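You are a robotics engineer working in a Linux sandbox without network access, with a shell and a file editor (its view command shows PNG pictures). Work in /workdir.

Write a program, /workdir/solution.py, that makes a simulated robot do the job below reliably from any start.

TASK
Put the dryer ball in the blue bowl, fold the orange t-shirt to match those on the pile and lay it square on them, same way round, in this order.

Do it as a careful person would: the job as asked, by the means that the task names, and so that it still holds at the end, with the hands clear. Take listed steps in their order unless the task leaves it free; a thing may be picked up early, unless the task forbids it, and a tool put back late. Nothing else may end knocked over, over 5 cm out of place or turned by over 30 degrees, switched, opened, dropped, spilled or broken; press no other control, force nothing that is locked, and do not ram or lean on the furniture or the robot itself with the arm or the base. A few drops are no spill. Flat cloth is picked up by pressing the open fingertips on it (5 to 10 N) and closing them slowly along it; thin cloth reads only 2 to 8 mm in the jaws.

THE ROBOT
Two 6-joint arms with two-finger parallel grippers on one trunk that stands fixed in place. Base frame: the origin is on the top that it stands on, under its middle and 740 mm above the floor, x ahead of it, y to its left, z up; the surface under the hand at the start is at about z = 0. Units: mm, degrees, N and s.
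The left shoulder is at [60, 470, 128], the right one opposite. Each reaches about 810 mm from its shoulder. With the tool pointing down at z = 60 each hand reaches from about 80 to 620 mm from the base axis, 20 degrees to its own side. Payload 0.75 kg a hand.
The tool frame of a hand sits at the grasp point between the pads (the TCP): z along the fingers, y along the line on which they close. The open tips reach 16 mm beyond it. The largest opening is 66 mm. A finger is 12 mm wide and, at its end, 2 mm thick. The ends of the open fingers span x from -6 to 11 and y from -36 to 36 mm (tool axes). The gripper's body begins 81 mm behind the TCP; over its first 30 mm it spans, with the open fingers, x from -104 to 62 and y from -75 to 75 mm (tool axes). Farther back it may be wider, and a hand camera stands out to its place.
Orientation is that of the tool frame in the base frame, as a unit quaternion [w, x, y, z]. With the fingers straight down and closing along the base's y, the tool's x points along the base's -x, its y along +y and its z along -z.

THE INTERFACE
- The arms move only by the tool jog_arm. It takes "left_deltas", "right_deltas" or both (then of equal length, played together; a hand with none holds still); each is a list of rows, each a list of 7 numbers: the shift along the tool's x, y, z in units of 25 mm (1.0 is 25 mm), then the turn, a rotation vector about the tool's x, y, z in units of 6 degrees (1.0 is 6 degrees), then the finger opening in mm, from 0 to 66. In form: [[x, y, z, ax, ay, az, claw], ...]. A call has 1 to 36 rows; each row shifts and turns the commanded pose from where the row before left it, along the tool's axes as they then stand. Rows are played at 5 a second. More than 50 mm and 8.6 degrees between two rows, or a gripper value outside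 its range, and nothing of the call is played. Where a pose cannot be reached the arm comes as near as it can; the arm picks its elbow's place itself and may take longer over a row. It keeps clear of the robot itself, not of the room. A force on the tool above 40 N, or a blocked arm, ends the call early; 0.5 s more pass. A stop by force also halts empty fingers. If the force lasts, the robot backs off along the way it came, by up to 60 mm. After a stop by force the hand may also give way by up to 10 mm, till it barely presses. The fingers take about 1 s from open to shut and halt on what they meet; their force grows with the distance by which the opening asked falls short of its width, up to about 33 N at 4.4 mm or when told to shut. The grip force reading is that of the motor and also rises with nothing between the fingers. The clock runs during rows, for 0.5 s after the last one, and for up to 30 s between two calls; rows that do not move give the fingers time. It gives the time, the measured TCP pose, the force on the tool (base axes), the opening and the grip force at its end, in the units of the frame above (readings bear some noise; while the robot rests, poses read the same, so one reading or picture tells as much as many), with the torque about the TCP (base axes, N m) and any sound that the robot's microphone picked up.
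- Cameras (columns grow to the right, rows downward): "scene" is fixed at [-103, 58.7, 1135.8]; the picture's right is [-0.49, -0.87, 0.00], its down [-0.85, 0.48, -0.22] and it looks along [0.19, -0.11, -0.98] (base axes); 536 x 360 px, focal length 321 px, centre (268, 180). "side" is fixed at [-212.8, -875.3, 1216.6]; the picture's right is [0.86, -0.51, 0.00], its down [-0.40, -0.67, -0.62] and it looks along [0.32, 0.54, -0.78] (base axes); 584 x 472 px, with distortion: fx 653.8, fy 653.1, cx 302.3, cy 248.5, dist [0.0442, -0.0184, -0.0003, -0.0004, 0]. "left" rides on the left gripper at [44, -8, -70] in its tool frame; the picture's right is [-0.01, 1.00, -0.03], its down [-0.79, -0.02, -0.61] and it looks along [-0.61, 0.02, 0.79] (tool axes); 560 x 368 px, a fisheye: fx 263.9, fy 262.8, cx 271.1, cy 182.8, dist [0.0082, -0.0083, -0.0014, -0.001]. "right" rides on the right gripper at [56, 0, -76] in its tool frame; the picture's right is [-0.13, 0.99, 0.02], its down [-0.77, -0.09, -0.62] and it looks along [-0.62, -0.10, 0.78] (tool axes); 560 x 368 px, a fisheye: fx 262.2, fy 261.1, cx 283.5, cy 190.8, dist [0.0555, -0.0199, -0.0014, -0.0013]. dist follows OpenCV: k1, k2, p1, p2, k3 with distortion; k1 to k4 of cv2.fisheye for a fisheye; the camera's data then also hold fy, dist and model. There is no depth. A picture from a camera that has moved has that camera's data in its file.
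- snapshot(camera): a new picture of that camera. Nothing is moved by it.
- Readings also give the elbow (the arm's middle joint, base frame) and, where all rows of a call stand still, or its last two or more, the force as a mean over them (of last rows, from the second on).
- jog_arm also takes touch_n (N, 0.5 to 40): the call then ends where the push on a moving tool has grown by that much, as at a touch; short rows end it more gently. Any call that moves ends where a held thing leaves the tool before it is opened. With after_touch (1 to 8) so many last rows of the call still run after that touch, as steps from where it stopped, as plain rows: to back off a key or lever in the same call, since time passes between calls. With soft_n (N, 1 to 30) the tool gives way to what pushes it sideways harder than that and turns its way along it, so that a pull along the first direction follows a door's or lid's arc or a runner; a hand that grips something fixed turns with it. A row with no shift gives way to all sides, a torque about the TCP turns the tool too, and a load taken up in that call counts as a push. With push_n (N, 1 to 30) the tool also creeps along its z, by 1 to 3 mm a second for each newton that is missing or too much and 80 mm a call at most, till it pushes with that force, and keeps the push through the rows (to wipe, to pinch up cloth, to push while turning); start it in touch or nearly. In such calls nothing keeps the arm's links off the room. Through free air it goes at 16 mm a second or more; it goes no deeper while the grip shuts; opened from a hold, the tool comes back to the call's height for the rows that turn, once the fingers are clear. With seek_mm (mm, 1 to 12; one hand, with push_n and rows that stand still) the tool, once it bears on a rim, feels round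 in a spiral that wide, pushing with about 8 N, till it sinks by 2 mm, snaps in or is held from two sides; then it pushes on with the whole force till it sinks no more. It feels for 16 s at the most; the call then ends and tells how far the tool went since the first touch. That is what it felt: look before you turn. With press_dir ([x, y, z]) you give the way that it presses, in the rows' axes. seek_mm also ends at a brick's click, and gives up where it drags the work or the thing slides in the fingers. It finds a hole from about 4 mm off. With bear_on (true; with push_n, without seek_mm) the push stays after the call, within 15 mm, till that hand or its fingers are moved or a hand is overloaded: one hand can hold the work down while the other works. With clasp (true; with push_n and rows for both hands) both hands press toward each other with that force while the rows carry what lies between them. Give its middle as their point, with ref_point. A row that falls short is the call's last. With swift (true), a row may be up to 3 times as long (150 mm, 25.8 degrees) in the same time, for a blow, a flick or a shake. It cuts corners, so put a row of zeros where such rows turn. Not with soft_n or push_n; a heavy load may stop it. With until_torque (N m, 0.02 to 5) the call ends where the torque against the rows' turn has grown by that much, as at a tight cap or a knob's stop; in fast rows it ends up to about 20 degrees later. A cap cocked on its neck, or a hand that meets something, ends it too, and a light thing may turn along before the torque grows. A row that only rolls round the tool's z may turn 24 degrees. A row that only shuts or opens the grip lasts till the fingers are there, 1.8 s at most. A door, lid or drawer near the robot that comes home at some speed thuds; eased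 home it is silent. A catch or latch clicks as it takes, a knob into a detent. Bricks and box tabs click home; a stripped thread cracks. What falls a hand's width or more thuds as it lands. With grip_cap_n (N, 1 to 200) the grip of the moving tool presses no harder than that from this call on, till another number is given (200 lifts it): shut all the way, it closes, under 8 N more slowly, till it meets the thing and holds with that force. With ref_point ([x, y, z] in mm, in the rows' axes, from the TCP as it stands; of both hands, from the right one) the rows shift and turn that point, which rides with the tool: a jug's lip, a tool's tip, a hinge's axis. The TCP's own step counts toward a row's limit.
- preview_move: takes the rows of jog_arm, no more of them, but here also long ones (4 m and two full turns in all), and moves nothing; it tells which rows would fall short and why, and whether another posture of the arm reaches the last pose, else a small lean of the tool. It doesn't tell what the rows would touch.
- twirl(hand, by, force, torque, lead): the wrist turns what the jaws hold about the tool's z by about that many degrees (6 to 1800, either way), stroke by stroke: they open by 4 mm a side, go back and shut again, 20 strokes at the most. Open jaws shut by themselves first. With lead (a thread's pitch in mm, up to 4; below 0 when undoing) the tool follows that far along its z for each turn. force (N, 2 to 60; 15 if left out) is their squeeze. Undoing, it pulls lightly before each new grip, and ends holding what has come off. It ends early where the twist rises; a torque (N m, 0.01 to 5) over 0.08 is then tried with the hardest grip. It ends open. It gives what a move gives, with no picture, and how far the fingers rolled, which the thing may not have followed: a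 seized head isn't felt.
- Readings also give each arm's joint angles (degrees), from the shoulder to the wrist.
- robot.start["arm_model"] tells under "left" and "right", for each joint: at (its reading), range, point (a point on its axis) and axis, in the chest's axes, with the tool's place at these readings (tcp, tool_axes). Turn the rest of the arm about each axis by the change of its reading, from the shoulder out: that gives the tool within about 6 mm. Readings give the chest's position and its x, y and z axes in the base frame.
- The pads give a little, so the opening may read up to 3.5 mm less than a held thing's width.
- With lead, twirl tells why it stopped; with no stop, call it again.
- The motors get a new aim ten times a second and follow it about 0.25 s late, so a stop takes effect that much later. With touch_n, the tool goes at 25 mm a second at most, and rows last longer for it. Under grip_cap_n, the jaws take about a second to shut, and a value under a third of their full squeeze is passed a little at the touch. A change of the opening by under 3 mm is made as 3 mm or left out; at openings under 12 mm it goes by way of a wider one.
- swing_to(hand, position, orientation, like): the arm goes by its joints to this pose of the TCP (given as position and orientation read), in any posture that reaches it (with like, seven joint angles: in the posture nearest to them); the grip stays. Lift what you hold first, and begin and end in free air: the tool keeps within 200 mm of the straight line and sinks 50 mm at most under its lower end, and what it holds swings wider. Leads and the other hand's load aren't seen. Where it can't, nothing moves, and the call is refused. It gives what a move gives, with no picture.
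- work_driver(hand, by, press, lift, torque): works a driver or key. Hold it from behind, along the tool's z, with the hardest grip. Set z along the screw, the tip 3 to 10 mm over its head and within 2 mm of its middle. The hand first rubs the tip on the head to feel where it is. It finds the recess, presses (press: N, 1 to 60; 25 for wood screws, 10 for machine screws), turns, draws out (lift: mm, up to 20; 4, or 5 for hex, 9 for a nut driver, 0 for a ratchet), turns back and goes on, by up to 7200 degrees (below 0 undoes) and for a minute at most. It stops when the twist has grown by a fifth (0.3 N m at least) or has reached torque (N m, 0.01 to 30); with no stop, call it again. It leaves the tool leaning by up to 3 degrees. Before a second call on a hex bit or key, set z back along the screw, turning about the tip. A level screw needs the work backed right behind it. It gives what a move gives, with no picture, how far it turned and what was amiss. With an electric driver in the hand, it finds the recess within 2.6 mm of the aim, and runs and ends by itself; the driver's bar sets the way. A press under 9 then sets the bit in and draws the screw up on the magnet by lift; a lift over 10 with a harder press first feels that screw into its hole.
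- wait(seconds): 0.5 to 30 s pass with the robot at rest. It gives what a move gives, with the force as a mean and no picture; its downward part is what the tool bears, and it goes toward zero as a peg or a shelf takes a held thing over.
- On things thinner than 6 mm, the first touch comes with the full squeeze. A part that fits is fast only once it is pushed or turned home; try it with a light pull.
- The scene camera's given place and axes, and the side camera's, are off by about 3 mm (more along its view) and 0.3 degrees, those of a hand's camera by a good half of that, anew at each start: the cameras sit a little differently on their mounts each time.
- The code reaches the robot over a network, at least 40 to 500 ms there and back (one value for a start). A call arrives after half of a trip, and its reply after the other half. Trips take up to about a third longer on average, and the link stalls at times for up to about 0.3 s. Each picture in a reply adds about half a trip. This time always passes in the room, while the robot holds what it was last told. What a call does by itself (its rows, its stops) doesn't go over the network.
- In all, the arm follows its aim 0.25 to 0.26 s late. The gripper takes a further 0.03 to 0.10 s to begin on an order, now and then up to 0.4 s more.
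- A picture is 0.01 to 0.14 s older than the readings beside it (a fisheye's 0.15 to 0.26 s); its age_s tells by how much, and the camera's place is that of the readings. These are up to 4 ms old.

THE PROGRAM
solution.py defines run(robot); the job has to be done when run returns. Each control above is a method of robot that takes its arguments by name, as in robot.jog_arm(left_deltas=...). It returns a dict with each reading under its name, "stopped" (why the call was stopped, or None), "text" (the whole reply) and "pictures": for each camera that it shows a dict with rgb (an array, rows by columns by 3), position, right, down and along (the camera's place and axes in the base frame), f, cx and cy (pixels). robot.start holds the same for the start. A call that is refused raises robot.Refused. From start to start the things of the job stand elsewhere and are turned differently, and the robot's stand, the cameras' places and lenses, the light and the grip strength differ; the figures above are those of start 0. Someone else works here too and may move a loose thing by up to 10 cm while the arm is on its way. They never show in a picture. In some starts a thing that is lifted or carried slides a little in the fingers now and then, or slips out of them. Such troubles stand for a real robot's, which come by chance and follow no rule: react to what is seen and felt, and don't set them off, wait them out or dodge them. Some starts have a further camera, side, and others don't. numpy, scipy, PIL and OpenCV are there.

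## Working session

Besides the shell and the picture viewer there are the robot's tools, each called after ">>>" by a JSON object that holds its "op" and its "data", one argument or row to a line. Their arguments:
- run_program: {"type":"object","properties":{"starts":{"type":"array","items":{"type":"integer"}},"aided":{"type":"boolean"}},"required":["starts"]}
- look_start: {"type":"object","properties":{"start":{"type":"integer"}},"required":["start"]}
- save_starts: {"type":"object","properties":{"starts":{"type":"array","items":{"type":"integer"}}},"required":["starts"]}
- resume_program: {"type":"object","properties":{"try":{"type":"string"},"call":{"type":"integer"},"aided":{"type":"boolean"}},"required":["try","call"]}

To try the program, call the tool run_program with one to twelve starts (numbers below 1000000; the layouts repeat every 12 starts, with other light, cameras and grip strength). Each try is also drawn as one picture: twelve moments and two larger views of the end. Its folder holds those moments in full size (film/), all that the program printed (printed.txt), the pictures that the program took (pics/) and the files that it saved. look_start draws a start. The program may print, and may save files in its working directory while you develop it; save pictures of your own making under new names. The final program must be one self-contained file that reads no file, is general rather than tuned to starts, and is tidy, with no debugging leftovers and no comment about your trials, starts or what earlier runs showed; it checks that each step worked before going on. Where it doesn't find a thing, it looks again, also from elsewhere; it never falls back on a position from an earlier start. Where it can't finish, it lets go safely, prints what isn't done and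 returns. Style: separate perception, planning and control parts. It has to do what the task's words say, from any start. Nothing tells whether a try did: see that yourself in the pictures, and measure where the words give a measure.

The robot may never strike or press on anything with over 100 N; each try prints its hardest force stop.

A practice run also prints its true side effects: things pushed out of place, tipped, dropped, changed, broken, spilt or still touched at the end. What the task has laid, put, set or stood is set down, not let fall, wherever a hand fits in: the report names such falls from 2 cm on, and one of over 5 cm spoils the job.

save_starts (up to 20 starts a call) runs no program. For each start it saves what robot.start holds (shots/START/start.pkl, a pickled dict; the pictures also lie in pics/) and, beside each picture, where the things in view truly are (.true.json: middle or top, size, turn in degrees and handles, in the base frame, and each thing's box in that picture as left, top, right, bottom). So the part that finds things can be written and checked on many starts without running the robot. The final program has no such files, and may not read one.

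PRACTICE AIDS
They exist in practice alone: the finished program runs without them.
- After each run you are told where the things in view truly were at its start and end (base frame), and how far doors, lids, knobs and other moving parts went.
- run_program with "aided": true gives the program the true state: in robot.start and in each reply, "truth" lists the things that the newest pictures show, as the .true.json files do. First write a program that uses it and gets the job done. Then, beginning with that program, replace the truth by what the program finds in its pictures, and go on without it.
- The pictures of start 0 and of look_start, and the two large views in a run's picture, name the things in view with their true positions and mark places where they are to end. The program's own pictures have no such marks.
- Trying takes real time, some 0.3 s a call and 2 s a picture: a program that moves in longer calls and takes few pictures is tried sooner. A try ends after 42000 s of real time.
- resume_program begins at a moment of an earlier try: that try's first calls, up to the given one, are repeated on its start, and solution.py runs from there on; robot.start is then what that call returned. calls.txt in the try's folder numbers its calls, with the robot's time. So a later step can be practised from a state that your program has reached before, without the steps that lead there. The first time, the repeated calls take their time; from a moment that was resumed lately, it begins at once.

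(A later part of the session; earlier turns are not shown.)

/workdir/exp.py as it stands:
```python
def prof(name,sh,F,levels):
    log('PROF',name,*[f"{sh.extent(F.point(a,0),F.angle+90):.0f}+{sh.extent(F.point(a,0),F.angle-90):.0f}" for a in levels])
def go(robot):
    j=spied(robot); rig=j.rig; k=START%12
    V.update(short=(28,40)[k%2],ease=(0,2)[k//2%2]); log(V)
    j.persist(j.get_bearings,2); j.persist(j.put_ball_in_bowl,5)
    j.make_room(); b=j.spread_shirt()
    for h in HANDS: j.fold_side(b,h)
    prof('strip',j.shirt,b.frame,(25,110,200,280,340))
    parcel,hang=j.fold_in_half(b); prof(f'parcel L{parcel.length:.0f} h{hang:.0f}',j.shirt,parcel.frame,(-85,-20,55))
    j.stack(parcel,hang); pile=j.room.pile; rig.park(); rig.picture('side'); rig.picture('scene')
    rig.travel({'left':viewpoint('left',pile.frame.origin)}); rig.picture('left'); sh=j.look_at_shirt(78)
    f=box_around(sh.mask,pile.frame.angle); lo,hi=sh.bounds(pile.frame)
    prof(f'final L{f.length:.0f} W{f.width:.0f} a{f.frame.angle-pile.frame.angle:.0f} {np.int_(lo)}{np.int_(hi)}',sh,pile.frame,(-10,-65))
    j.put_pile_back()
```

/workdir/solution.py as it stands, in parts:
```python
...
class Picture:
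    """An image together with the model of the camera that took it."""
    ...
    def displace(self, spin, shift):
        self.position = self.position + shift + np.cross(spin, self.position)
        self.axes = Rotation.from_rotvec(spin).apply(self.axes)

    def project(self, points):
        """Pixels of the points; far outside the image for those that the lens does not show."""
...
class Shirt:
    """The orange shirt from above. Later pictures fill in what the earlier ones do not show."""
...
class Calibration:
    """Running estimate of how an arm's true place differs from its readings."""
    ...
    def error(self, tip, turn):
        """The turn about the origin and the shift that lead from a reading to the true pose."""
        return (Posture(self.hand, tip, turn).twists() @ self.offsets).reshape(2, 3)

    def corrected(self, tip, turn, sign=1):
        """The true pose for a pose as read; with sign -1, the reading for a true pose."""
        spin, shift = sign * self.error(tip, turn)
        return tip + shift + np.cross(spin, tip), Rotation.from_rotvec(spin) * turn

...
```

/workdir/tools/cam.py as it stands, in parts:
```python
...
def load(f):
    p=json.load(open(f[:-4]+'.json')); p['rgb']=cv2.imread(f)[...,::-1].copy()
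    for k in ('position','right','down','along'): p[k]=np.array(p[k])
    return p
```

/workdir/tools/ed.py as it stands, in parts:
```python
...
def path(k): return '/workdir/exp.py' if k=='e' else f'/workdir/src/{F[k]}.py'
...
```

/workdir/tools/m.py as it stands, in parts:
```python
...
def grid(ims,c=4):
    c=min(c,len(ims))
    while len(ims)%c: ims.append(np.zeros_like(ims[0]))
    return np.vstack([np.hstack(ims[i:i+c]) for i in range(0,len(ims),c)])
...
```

View /workdir/v/a.png

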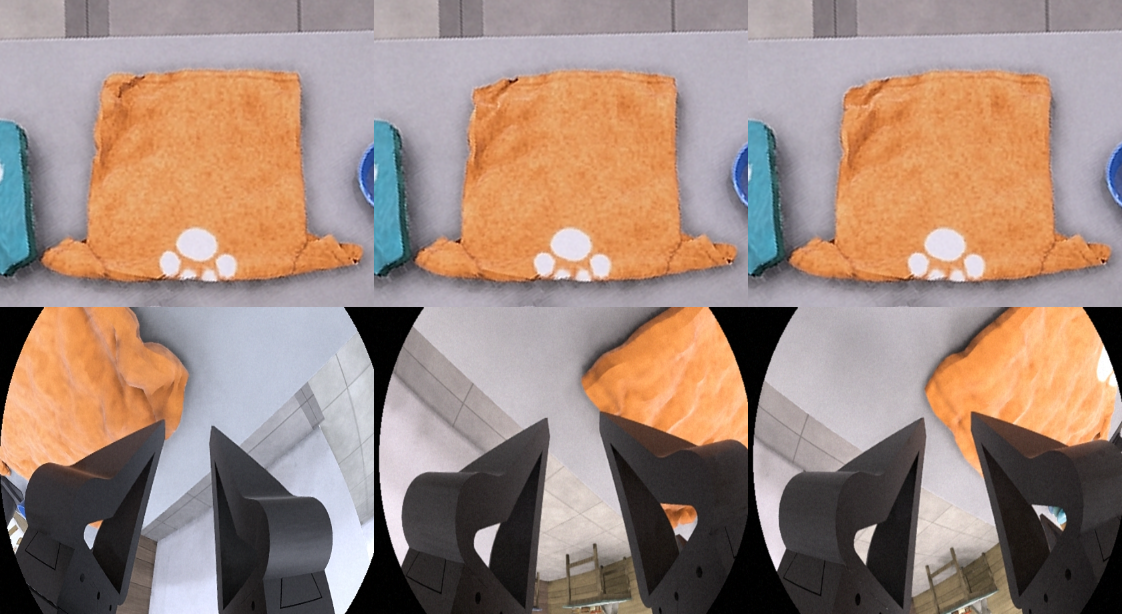

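```bash
cd /workdir; grep 'cal right\|felt' runs/033_start225/log.txt; grep -A9 '^spread? Body' runs/033_start225/log.txt | grep '^\[' | cut -c1-140; echo; for d in runs/033_start*; do grep -A16 '^spread? Body' $d/log.txt | grep -m1 'take/pinch' | cut -c1-140; done; cd tools; rm -f ../v/a.png; python - <<'E'
import sys; sys.path.insert(0,'/workdir')
from mm import *
import solution as S, pickle
S.log=lambda *a:0
d='/workdir/runs/033_start225'; ims=[]
for pic,sc,a,b in (('091_right','087_scene',76,77),('103_right','099_scene',87,88)):
    sh=S.Shirt([S.Picture(load(f'{d}/pics/{sc}.png'))]); P=S.Picture(load(f'{d}/pics/{pic}.png')); im=cv2.resize(cv2.imread(f'{d}/pics/{pic}.png'),None,fx=3,fy=3,interpolation=cv2.INTER_CUBIC)
    st=lambda n:pickle.load(open(f'{d}/st/{n}.pkl','rb'))['right']
    C=S.Calibration('right'); C.offsets=st(a)[2]
    n=max(k for k in range(a-6,a) if st(k)[4][0][2]>25); P.displace(*C.error(*st(n)[4]))
    for q in P.project(np.c_[sh.outline.points,np.full(len(sh.outline.points),4)]): cv2.circle(im,tuple(np.int_(q*3+1).tolist()),2,(255,0,0),-1)
    for k,c in ((a,(0,255,0)),(b,(0,0,255))):
        t,R=C.corrected(*st(k)[4])
        for s in(1,-1): cv2.circle(im,tuple(np.int_(P.project(t+R.apply([0,s*st(k)[1]/2,0]))*3).tolist()),5,c,-1)
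    ims.append(im[:600,650:1350])
cv2.imwrite('/workdir/v/a.png',grid(ims,2))
E
```

```text
felt -1.8988476589070338 7.347880794884119e-16
felt -0.3989126121993358 7.347880794884119e-16
   cal right 5.9 [-0.1 -0.  -0.1 -0.2 -0.3  0.1] [1.1 0.1 0.1]
   cal right 1.4 [-0.2 -0.  -0.2 -0.5 -1.1  0.2] [ 3.4 -0.7 -0.4]
   cal right 1.2 [-0.1 -0.  -0.2 -0.6 -1.2 -0.1] [ 3.6 -0.6 -0.6]
   cal right 0.8 [-0.1 -0.  -0.2 -0.7 -1.2 -0.3] [ 3.8 -0.2 -0.6]
   cal right 0.9 [-0.1 -0.  -0.2 -0.8 -1.2 -0.3] [ 3.9  0.  -0.7]
[71 132s/294] handle/take l[397 65 46] e[-1 0 6] F[ 1 -1 4] w27.3 L9 | r[ 408 -209 46] e[2 0 6] F[2 1 3] w29.8 L11
[75 135s/305] pinch/press l[402 64 4] e[ 2 -2 11] F[ 1 -2 9] w27.3 L10 | r[ 407 -208 1] e[3 2 5] F[1 1 3] w29.8 L11
[76 136s/314] pinch/press r[ 409 -207 1] e[ 5 3 10] F[1 0 9] w30.0 L11
[77 138s/335] take/pinch l[396 58 4] e[ 8 0 11] F[ 1 0 10] w2.2 L10 | r[ 401 -199 1] e[ 9 3 10] F[8 5 9] w0.0 L11
[78 140s/359] take/let_go l[397 59 4] e[ 9 1 11] F[ 6 -4 12] w23.8 L10 | r[ 402 -200 1] e[10 2 10] F[ 0 -2 2] w23.8 L11

[78 129s/291] take/pinch l[396 109 6] e[ 9 -1 12] F[ 5 -2 12] w5.6 L12 | r[ 395 -164 3] e[11 -2 8] F[ 4 2 11] w2.0 L11
[79 125s/326] take/pinch l[413 75 4] e[11 0 11] F[ 4 -4 15] w4.4 L12 | r[ 410 -205 4] e[10 -2 8] F[ 4 0 11] w2.0 L11
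[81 123s/303] take/pinch l[382 96 4] e[ 7 -3 15] F[ 4 -3 13] w1.9 L12 | r[ 383 -167 4] e[12 -1 8] F[ 7 3 11] w1.7 L11
[81 158s/456] take/pinch l[426 89 3] e[ 9 -5 16] F[ 6 -5 13] w2.2 L12 | r[ 418 -182 2] e[ 8 4 11] F[ 6 3 12] w2.0 L11
[74 118s/287] take/pinch l[390 146 0] e[8 0 8] F[ 5 -2 10] w1.0 L11 | r[ 407 -117 1] e[ 9 4 13] F[6 4 9] w1.8 L12
[85 154s/355] take/pinch l[380 104 4] e[10 -2 10] F[ 4 -2 9] w2.5 L13 | r[ 381 -167 2] e[9 0 7] F[ 5 3 10] w2.2 L11
[80 118s/294] take/pinch l[385 140 4] e[ 9 -1 9] F[ 6 -3 9] w2.1 L12 | r[ 393 -126 4] e[10 1 9] F[ 6 4 11] w2.3 L10
[83 144s/346] take/pinch l[402 203 0] e[10 0 8] F[ 7 -3 10] w2.4 L11 | r[392 -65 4] e[ 8 3 11] F[ 6 6 11] w1.8 L12
[75 117s/338] take/pinch l[395 166 4] e[10 -1 8] F[ 7 -4 10] w1.6 L12 | r[372 -96 3] e[ 7 -2 8] F[-4 -7 7] w1.6 L11
[77 138s/335] take/pinch l[396 58 4] e[ 8 0 11] F[ 1 0 10] w2.2 L10 | r[ 401 -199 1] e[ 9 3 10] F[8 5 9] w0.0 L11
[80 144s/430] take/pinch l[385 104 2] e[10 -4 12] F[ 6 -5 10] w2.6 L13 | r[ 371 -153 3] e[ 9 2 11] F[ 1 -2 11] w2.2 L11
[77 159s/438] take/pinch l[413 84 2] e[ 6 -4 9] F[ 7 -5 10] w2.4 L12 | r[ 421 -176 2] e[8 0 7] F[ 8 3 10] w1.8 L11
```

View /workdir/v/a.png

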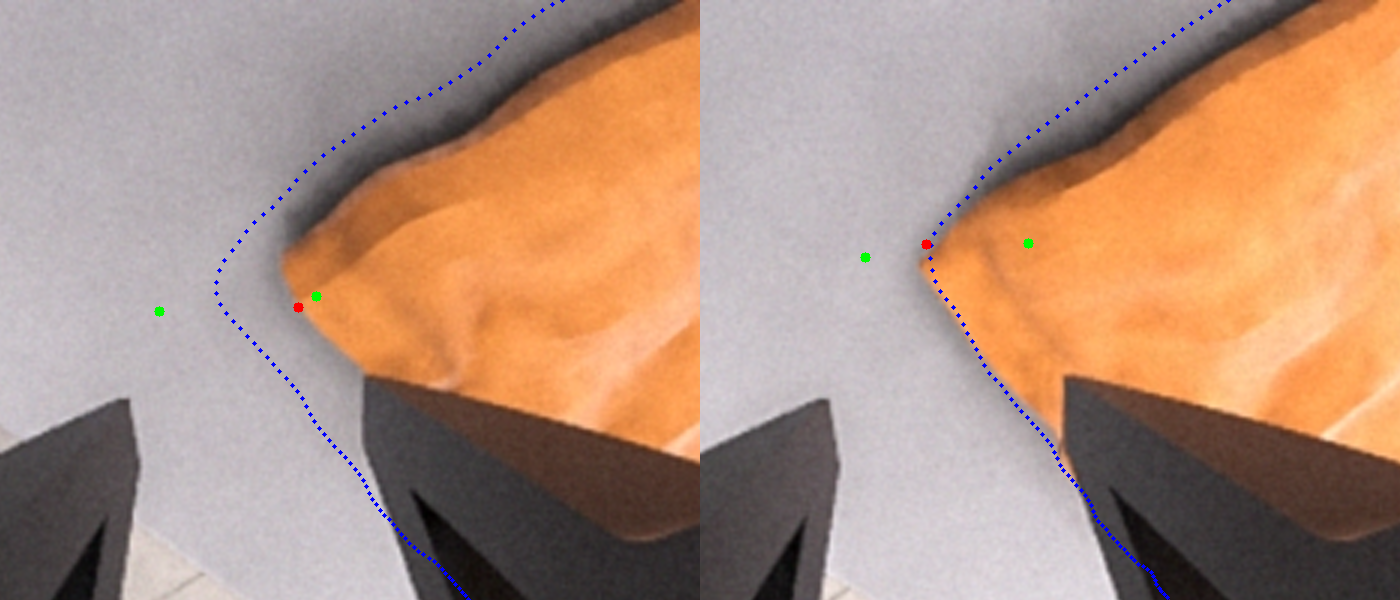

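```bash
cd /workdir && wc -l src/*.py exp.py && cat src/1_geometry.py
```

```text
  198 src/1_geometry.py
  407 src/2_perception.py
  438 src/3_planning.py
  205 src/4_control.py
  306 src/5_task.py
  118 src/x_base.py
   47 src/x_debug.py
   90 src/x_exp.py
   15 exp.py
 1824 total
"""Put the dryer ball in the bowl, then spread, fold and stack the orange t-shirt.

Lengths are in mm and angles in degrees. Places are given in the world frame: the base frame
as the scene camera sees it, with the table top at z = 0.
"""
from collections import namedtuple
from contextlib import suppress
from itertools import product, takewhile

import cv2
import numpy as np
from scipy import ndimage
from scipy.spatial import cKDTree
from scipy.spatial.transform import Rotation

# ======================================================================================
# Geometry
# ======================================================================================

HANDS = ("left", "right")
SIDE = {"left": 1, "right": -1}
SHOULDER = {"left": np.array([60.0, 470.0, 128.0]), "right": np.array([60.0, -470.0, 128.0])}
UPPER_ARM, FOREARM, WRIST_TO_TIP = 305.9, 300.0, 215.7
TCP_TO_TIP = np.array([0.0, 0.0, 16.0])
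UP = np.array([0.0, 0.0, 1.0])
TRUNK_RADIUS = 55.0


class Setback(Exception):
    """A step did not go as planned."""


def unit(vector):
    return np.asarray(vector, float) / max(np.linalg.norm(vector), 1e-9)


def heading(angle):
    return np.array([np.cos(np.radians(angle)), np.sin(np.radians(angle))])


def bearing(vector):
    return float(np.degrees(np.arctan2(vector[1], vector[0])))


def wrapped(angle, period=360.0):
    return (angle + period / 2) % period - period / 2


def at_height(point, z):
    return np.array([point[0], point[1], z], float)


def swung(lean, toward):
    """The rotation that swings downward fingertips by an angle toward a bearing."""
    x, y = heading(toward)
    return Rotation.from_rotvec([lean * y, -lean * x, 0.0], degrees=True)


def tool(yaw, lean=0.0, toward=0.0):
    """Fingers down and turned by yaw; their tips then swung by lean toward a bearing."""
    return swung(lean, toward) * Rotation.from_euler("yz", [180.0, yaw], degrees=True)


def yaw_of(turn):
    x, y, _, _ = turn.as_quat()
    return wrapped(-2 * np.degrees(np.arctan2(x, y)))


def reach(hand, points):
    return np.linalg.norm(np.asarray(points)[..., :2] - SHOULDER[hand][:2], axis=-1)


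def reach_bearing(hand, point):
    return bearing(np.asarray(point)[:2] - SHOULDER[hand][:2])


class Frame:
    """A place and a direction on the table, with coordinates along it and to its left."""

    def __init__(self, origin, angle):
        self.origin = np.array(origin[:2], float)
        self.angle = float(wrapped(angle))
        self.along, self.across = heading(angle), heading(angle + 90)

    def point(self, along, across, z=0.0):
        return at_height(self.origin + along * self.along + across * self.across, z)

    def moved(self, along, across=0.0, turn=0.0):
        return Frame(self.point(along, across), self.angle + turn)

    def to_world(self, points):
        return self.origin + np.asarray(points, float) @ np.array([self.along, self.across])

    def to_local(self, points):
        return self.turned_in(np.asarray(points, float)[..., :2] - self.origin)

    def turned_in(self, vectors):
        return vectors @ np.array([self.along, self.across]).T


class Round(namedtuple("Round", "centre radius")):
    def distance(self, points):
        return np.linalg.norm(np.asarray(points)[..., :2] - self.centre, axis=-1) - self.radius


class Box(namedtuple("Box", "frame length width")):
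    def distance(self, points):
        beyond = np.abs(self.frame.to_local(points)) - [self.length / 2, self.width / 2]
        return np.linalg.norm(np.maximum(beyond, 0), axis=-1) + np.minimum(beyond.max(axis=-1), 0)

    def corners(self):
        return self.frame.to_world(np.array(list(product((-0.5, 0.5), repeat=2))) * self[1:])


ARM_FEET = [Box(Frame((5, 470 * side), 0), 320, 220) for side in SIDE.values()]


class Posture:
    """The elbow-up posture of an arm for a pose of its fingertips."""

    def __init__(self, hand, tip, turn):
        _, closing, fingers = turn.as_matrix().T
        shoulder = SHOULDER[hand]
        wrist = np.asarray(tip, float) - WRIST_TO_TIP * fingers
        span = wrist - shoulder
        self.stretch = float(np.linalg.norm(span))
        length = min(self.stretch, UPPER_ARM + FOREARM - 0.1)
        rise = np.arctan2(span[2], np.hypot(span[0], span[1]))
        upper = rise + np.arccos((UPPER_ARM**2 + length**2 - FOREARM**2) / (2 * UPPER_ARM * length))
        outward = unit(at_height(span, 0))
        hinge = np.cross(UP, outward)
        elbow = shoulder + UPPER_ARM * (np.cos(upper) * outward + np.sin(upper) * UP)
        forearm = unit(wrist - elbow)
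        wrist_hinge = unit(np.cross(forearm, fingers))
        self.upper_arm_rise = np.degrees(upper)
        self.wrist_bend = np.degrees(np.arccos(np.clip(forearm @ fingers, -1, 1)))
        self.bent_down = np.cross(forearm, fingers) @ hinge > -0.15
        self.roll = np.degrees(np.arctan2(np.cross(wrist_hinge, closing) @ fingers,
                                          wrist_hinge @ closing))
        self.axes = np.array([UP, hinge, hinge, forearm, wrist_hinge, fingers])
        self.pivots = np.array([shoulder, shoulder, elbow, wrist, wrist, wrist])

    def feasible(self):
        return (self.stretch < 595 and self.upper_arm_rise > 10 and self.bent_down
                and 20 < self.wrist_bend < 123 and abs(self.roll) < 172)

    def twists(self):
        """The hand's twist (turn, shift) for an offset of each joint and of the arm's foot."""
        return np.block([[self.axes.T, np.zeros((3, 3))],
                         [np.cross(self.pivots, self.axes).T, np.eye(3)]])


class Picture:
    """An image together with the model of the camera that took it."""

    def __init__(self, data):
        self.rgb = np.asarray(data["rgb"], np.float32)
        self.position = np.array(data["position"], float)
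        self.axes = np.array([data["right"], data["down"], data["along"]], float)
        self.focal = np.array([data["f"], data.get("fy", data["f"])], float)
        self.centre = np.array([data["cx"], data["cy"]], float) - 0.5
        self.fisheye = data.get("model") == "fisheye"
        self.dist = np.array(data.get("dist", np.zeros(5)), float)

    def displace(self, spin, shift):
        self.position = self.position + shift + np.cross(spin, self.position)
        self.axes = Rotation.from_rotvec(spin).apply(self.axes)

    def project(self, points):
        """Pixels of the points; far outside the image for those that the lens does not show."""
        x, y, z = np.moveaxis((np.asarray(points, float) - self.position) @ self.axes.T, -1, 0)
        k = self.dist
        radius = np.maximum(np.hypot(x, y), 1e-9)
        angle = np.arctan2(radius, z)
        if self.fisheye:
            scale = angle * np.polyval([*k[3::-1], 1.0], angle**2) / radius
            a, b = x * scale, y * scale
        else:
            x, y = x / np.maximum(z, 1.0), y / np.maximum(z, 1.0)
            r2 = x * x + y * y
            scale = 1 + r2 * (k[0] + r2 * (k[1] + r2 * k[4]))
            a = x * scale + 2 * k[2] * x * y + k[3] * (r2 + 2 * x * x)
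            b = y * scale + 2 * k[3] * x * y + k[2] * (r2 + 2 * y * y)
        pixels = np.stack([a, b], -1) * self.focal + self.centre
        return np.where((angle < 0.98)[..., None], pixels, -1e4)

    def shows(self, pixels, margin=2):
        size = np.array(self.rgb.shape[1::-1])
        return np.all((pixels >= margin) & (pixels <= size - 1 - margin), axis=-1)

    def rays(self, pixels):
        points = ((np.asarray(pixels, float) - self.centre) / self.focal).reshape(-1, 1, 2)
        undistort = cv2.fisheye.undistortPoints if self.fisheye else cv2.undistortPoints
        flat = undistort(points, np.eye(3), self.dist).reshape(-1, 2)
        rays = np.column_stack([flat, np.ones(len(flat))]) @ self.axes
        return rays / np.linalg.norm(rays, axis=1, keepdims=True)
```

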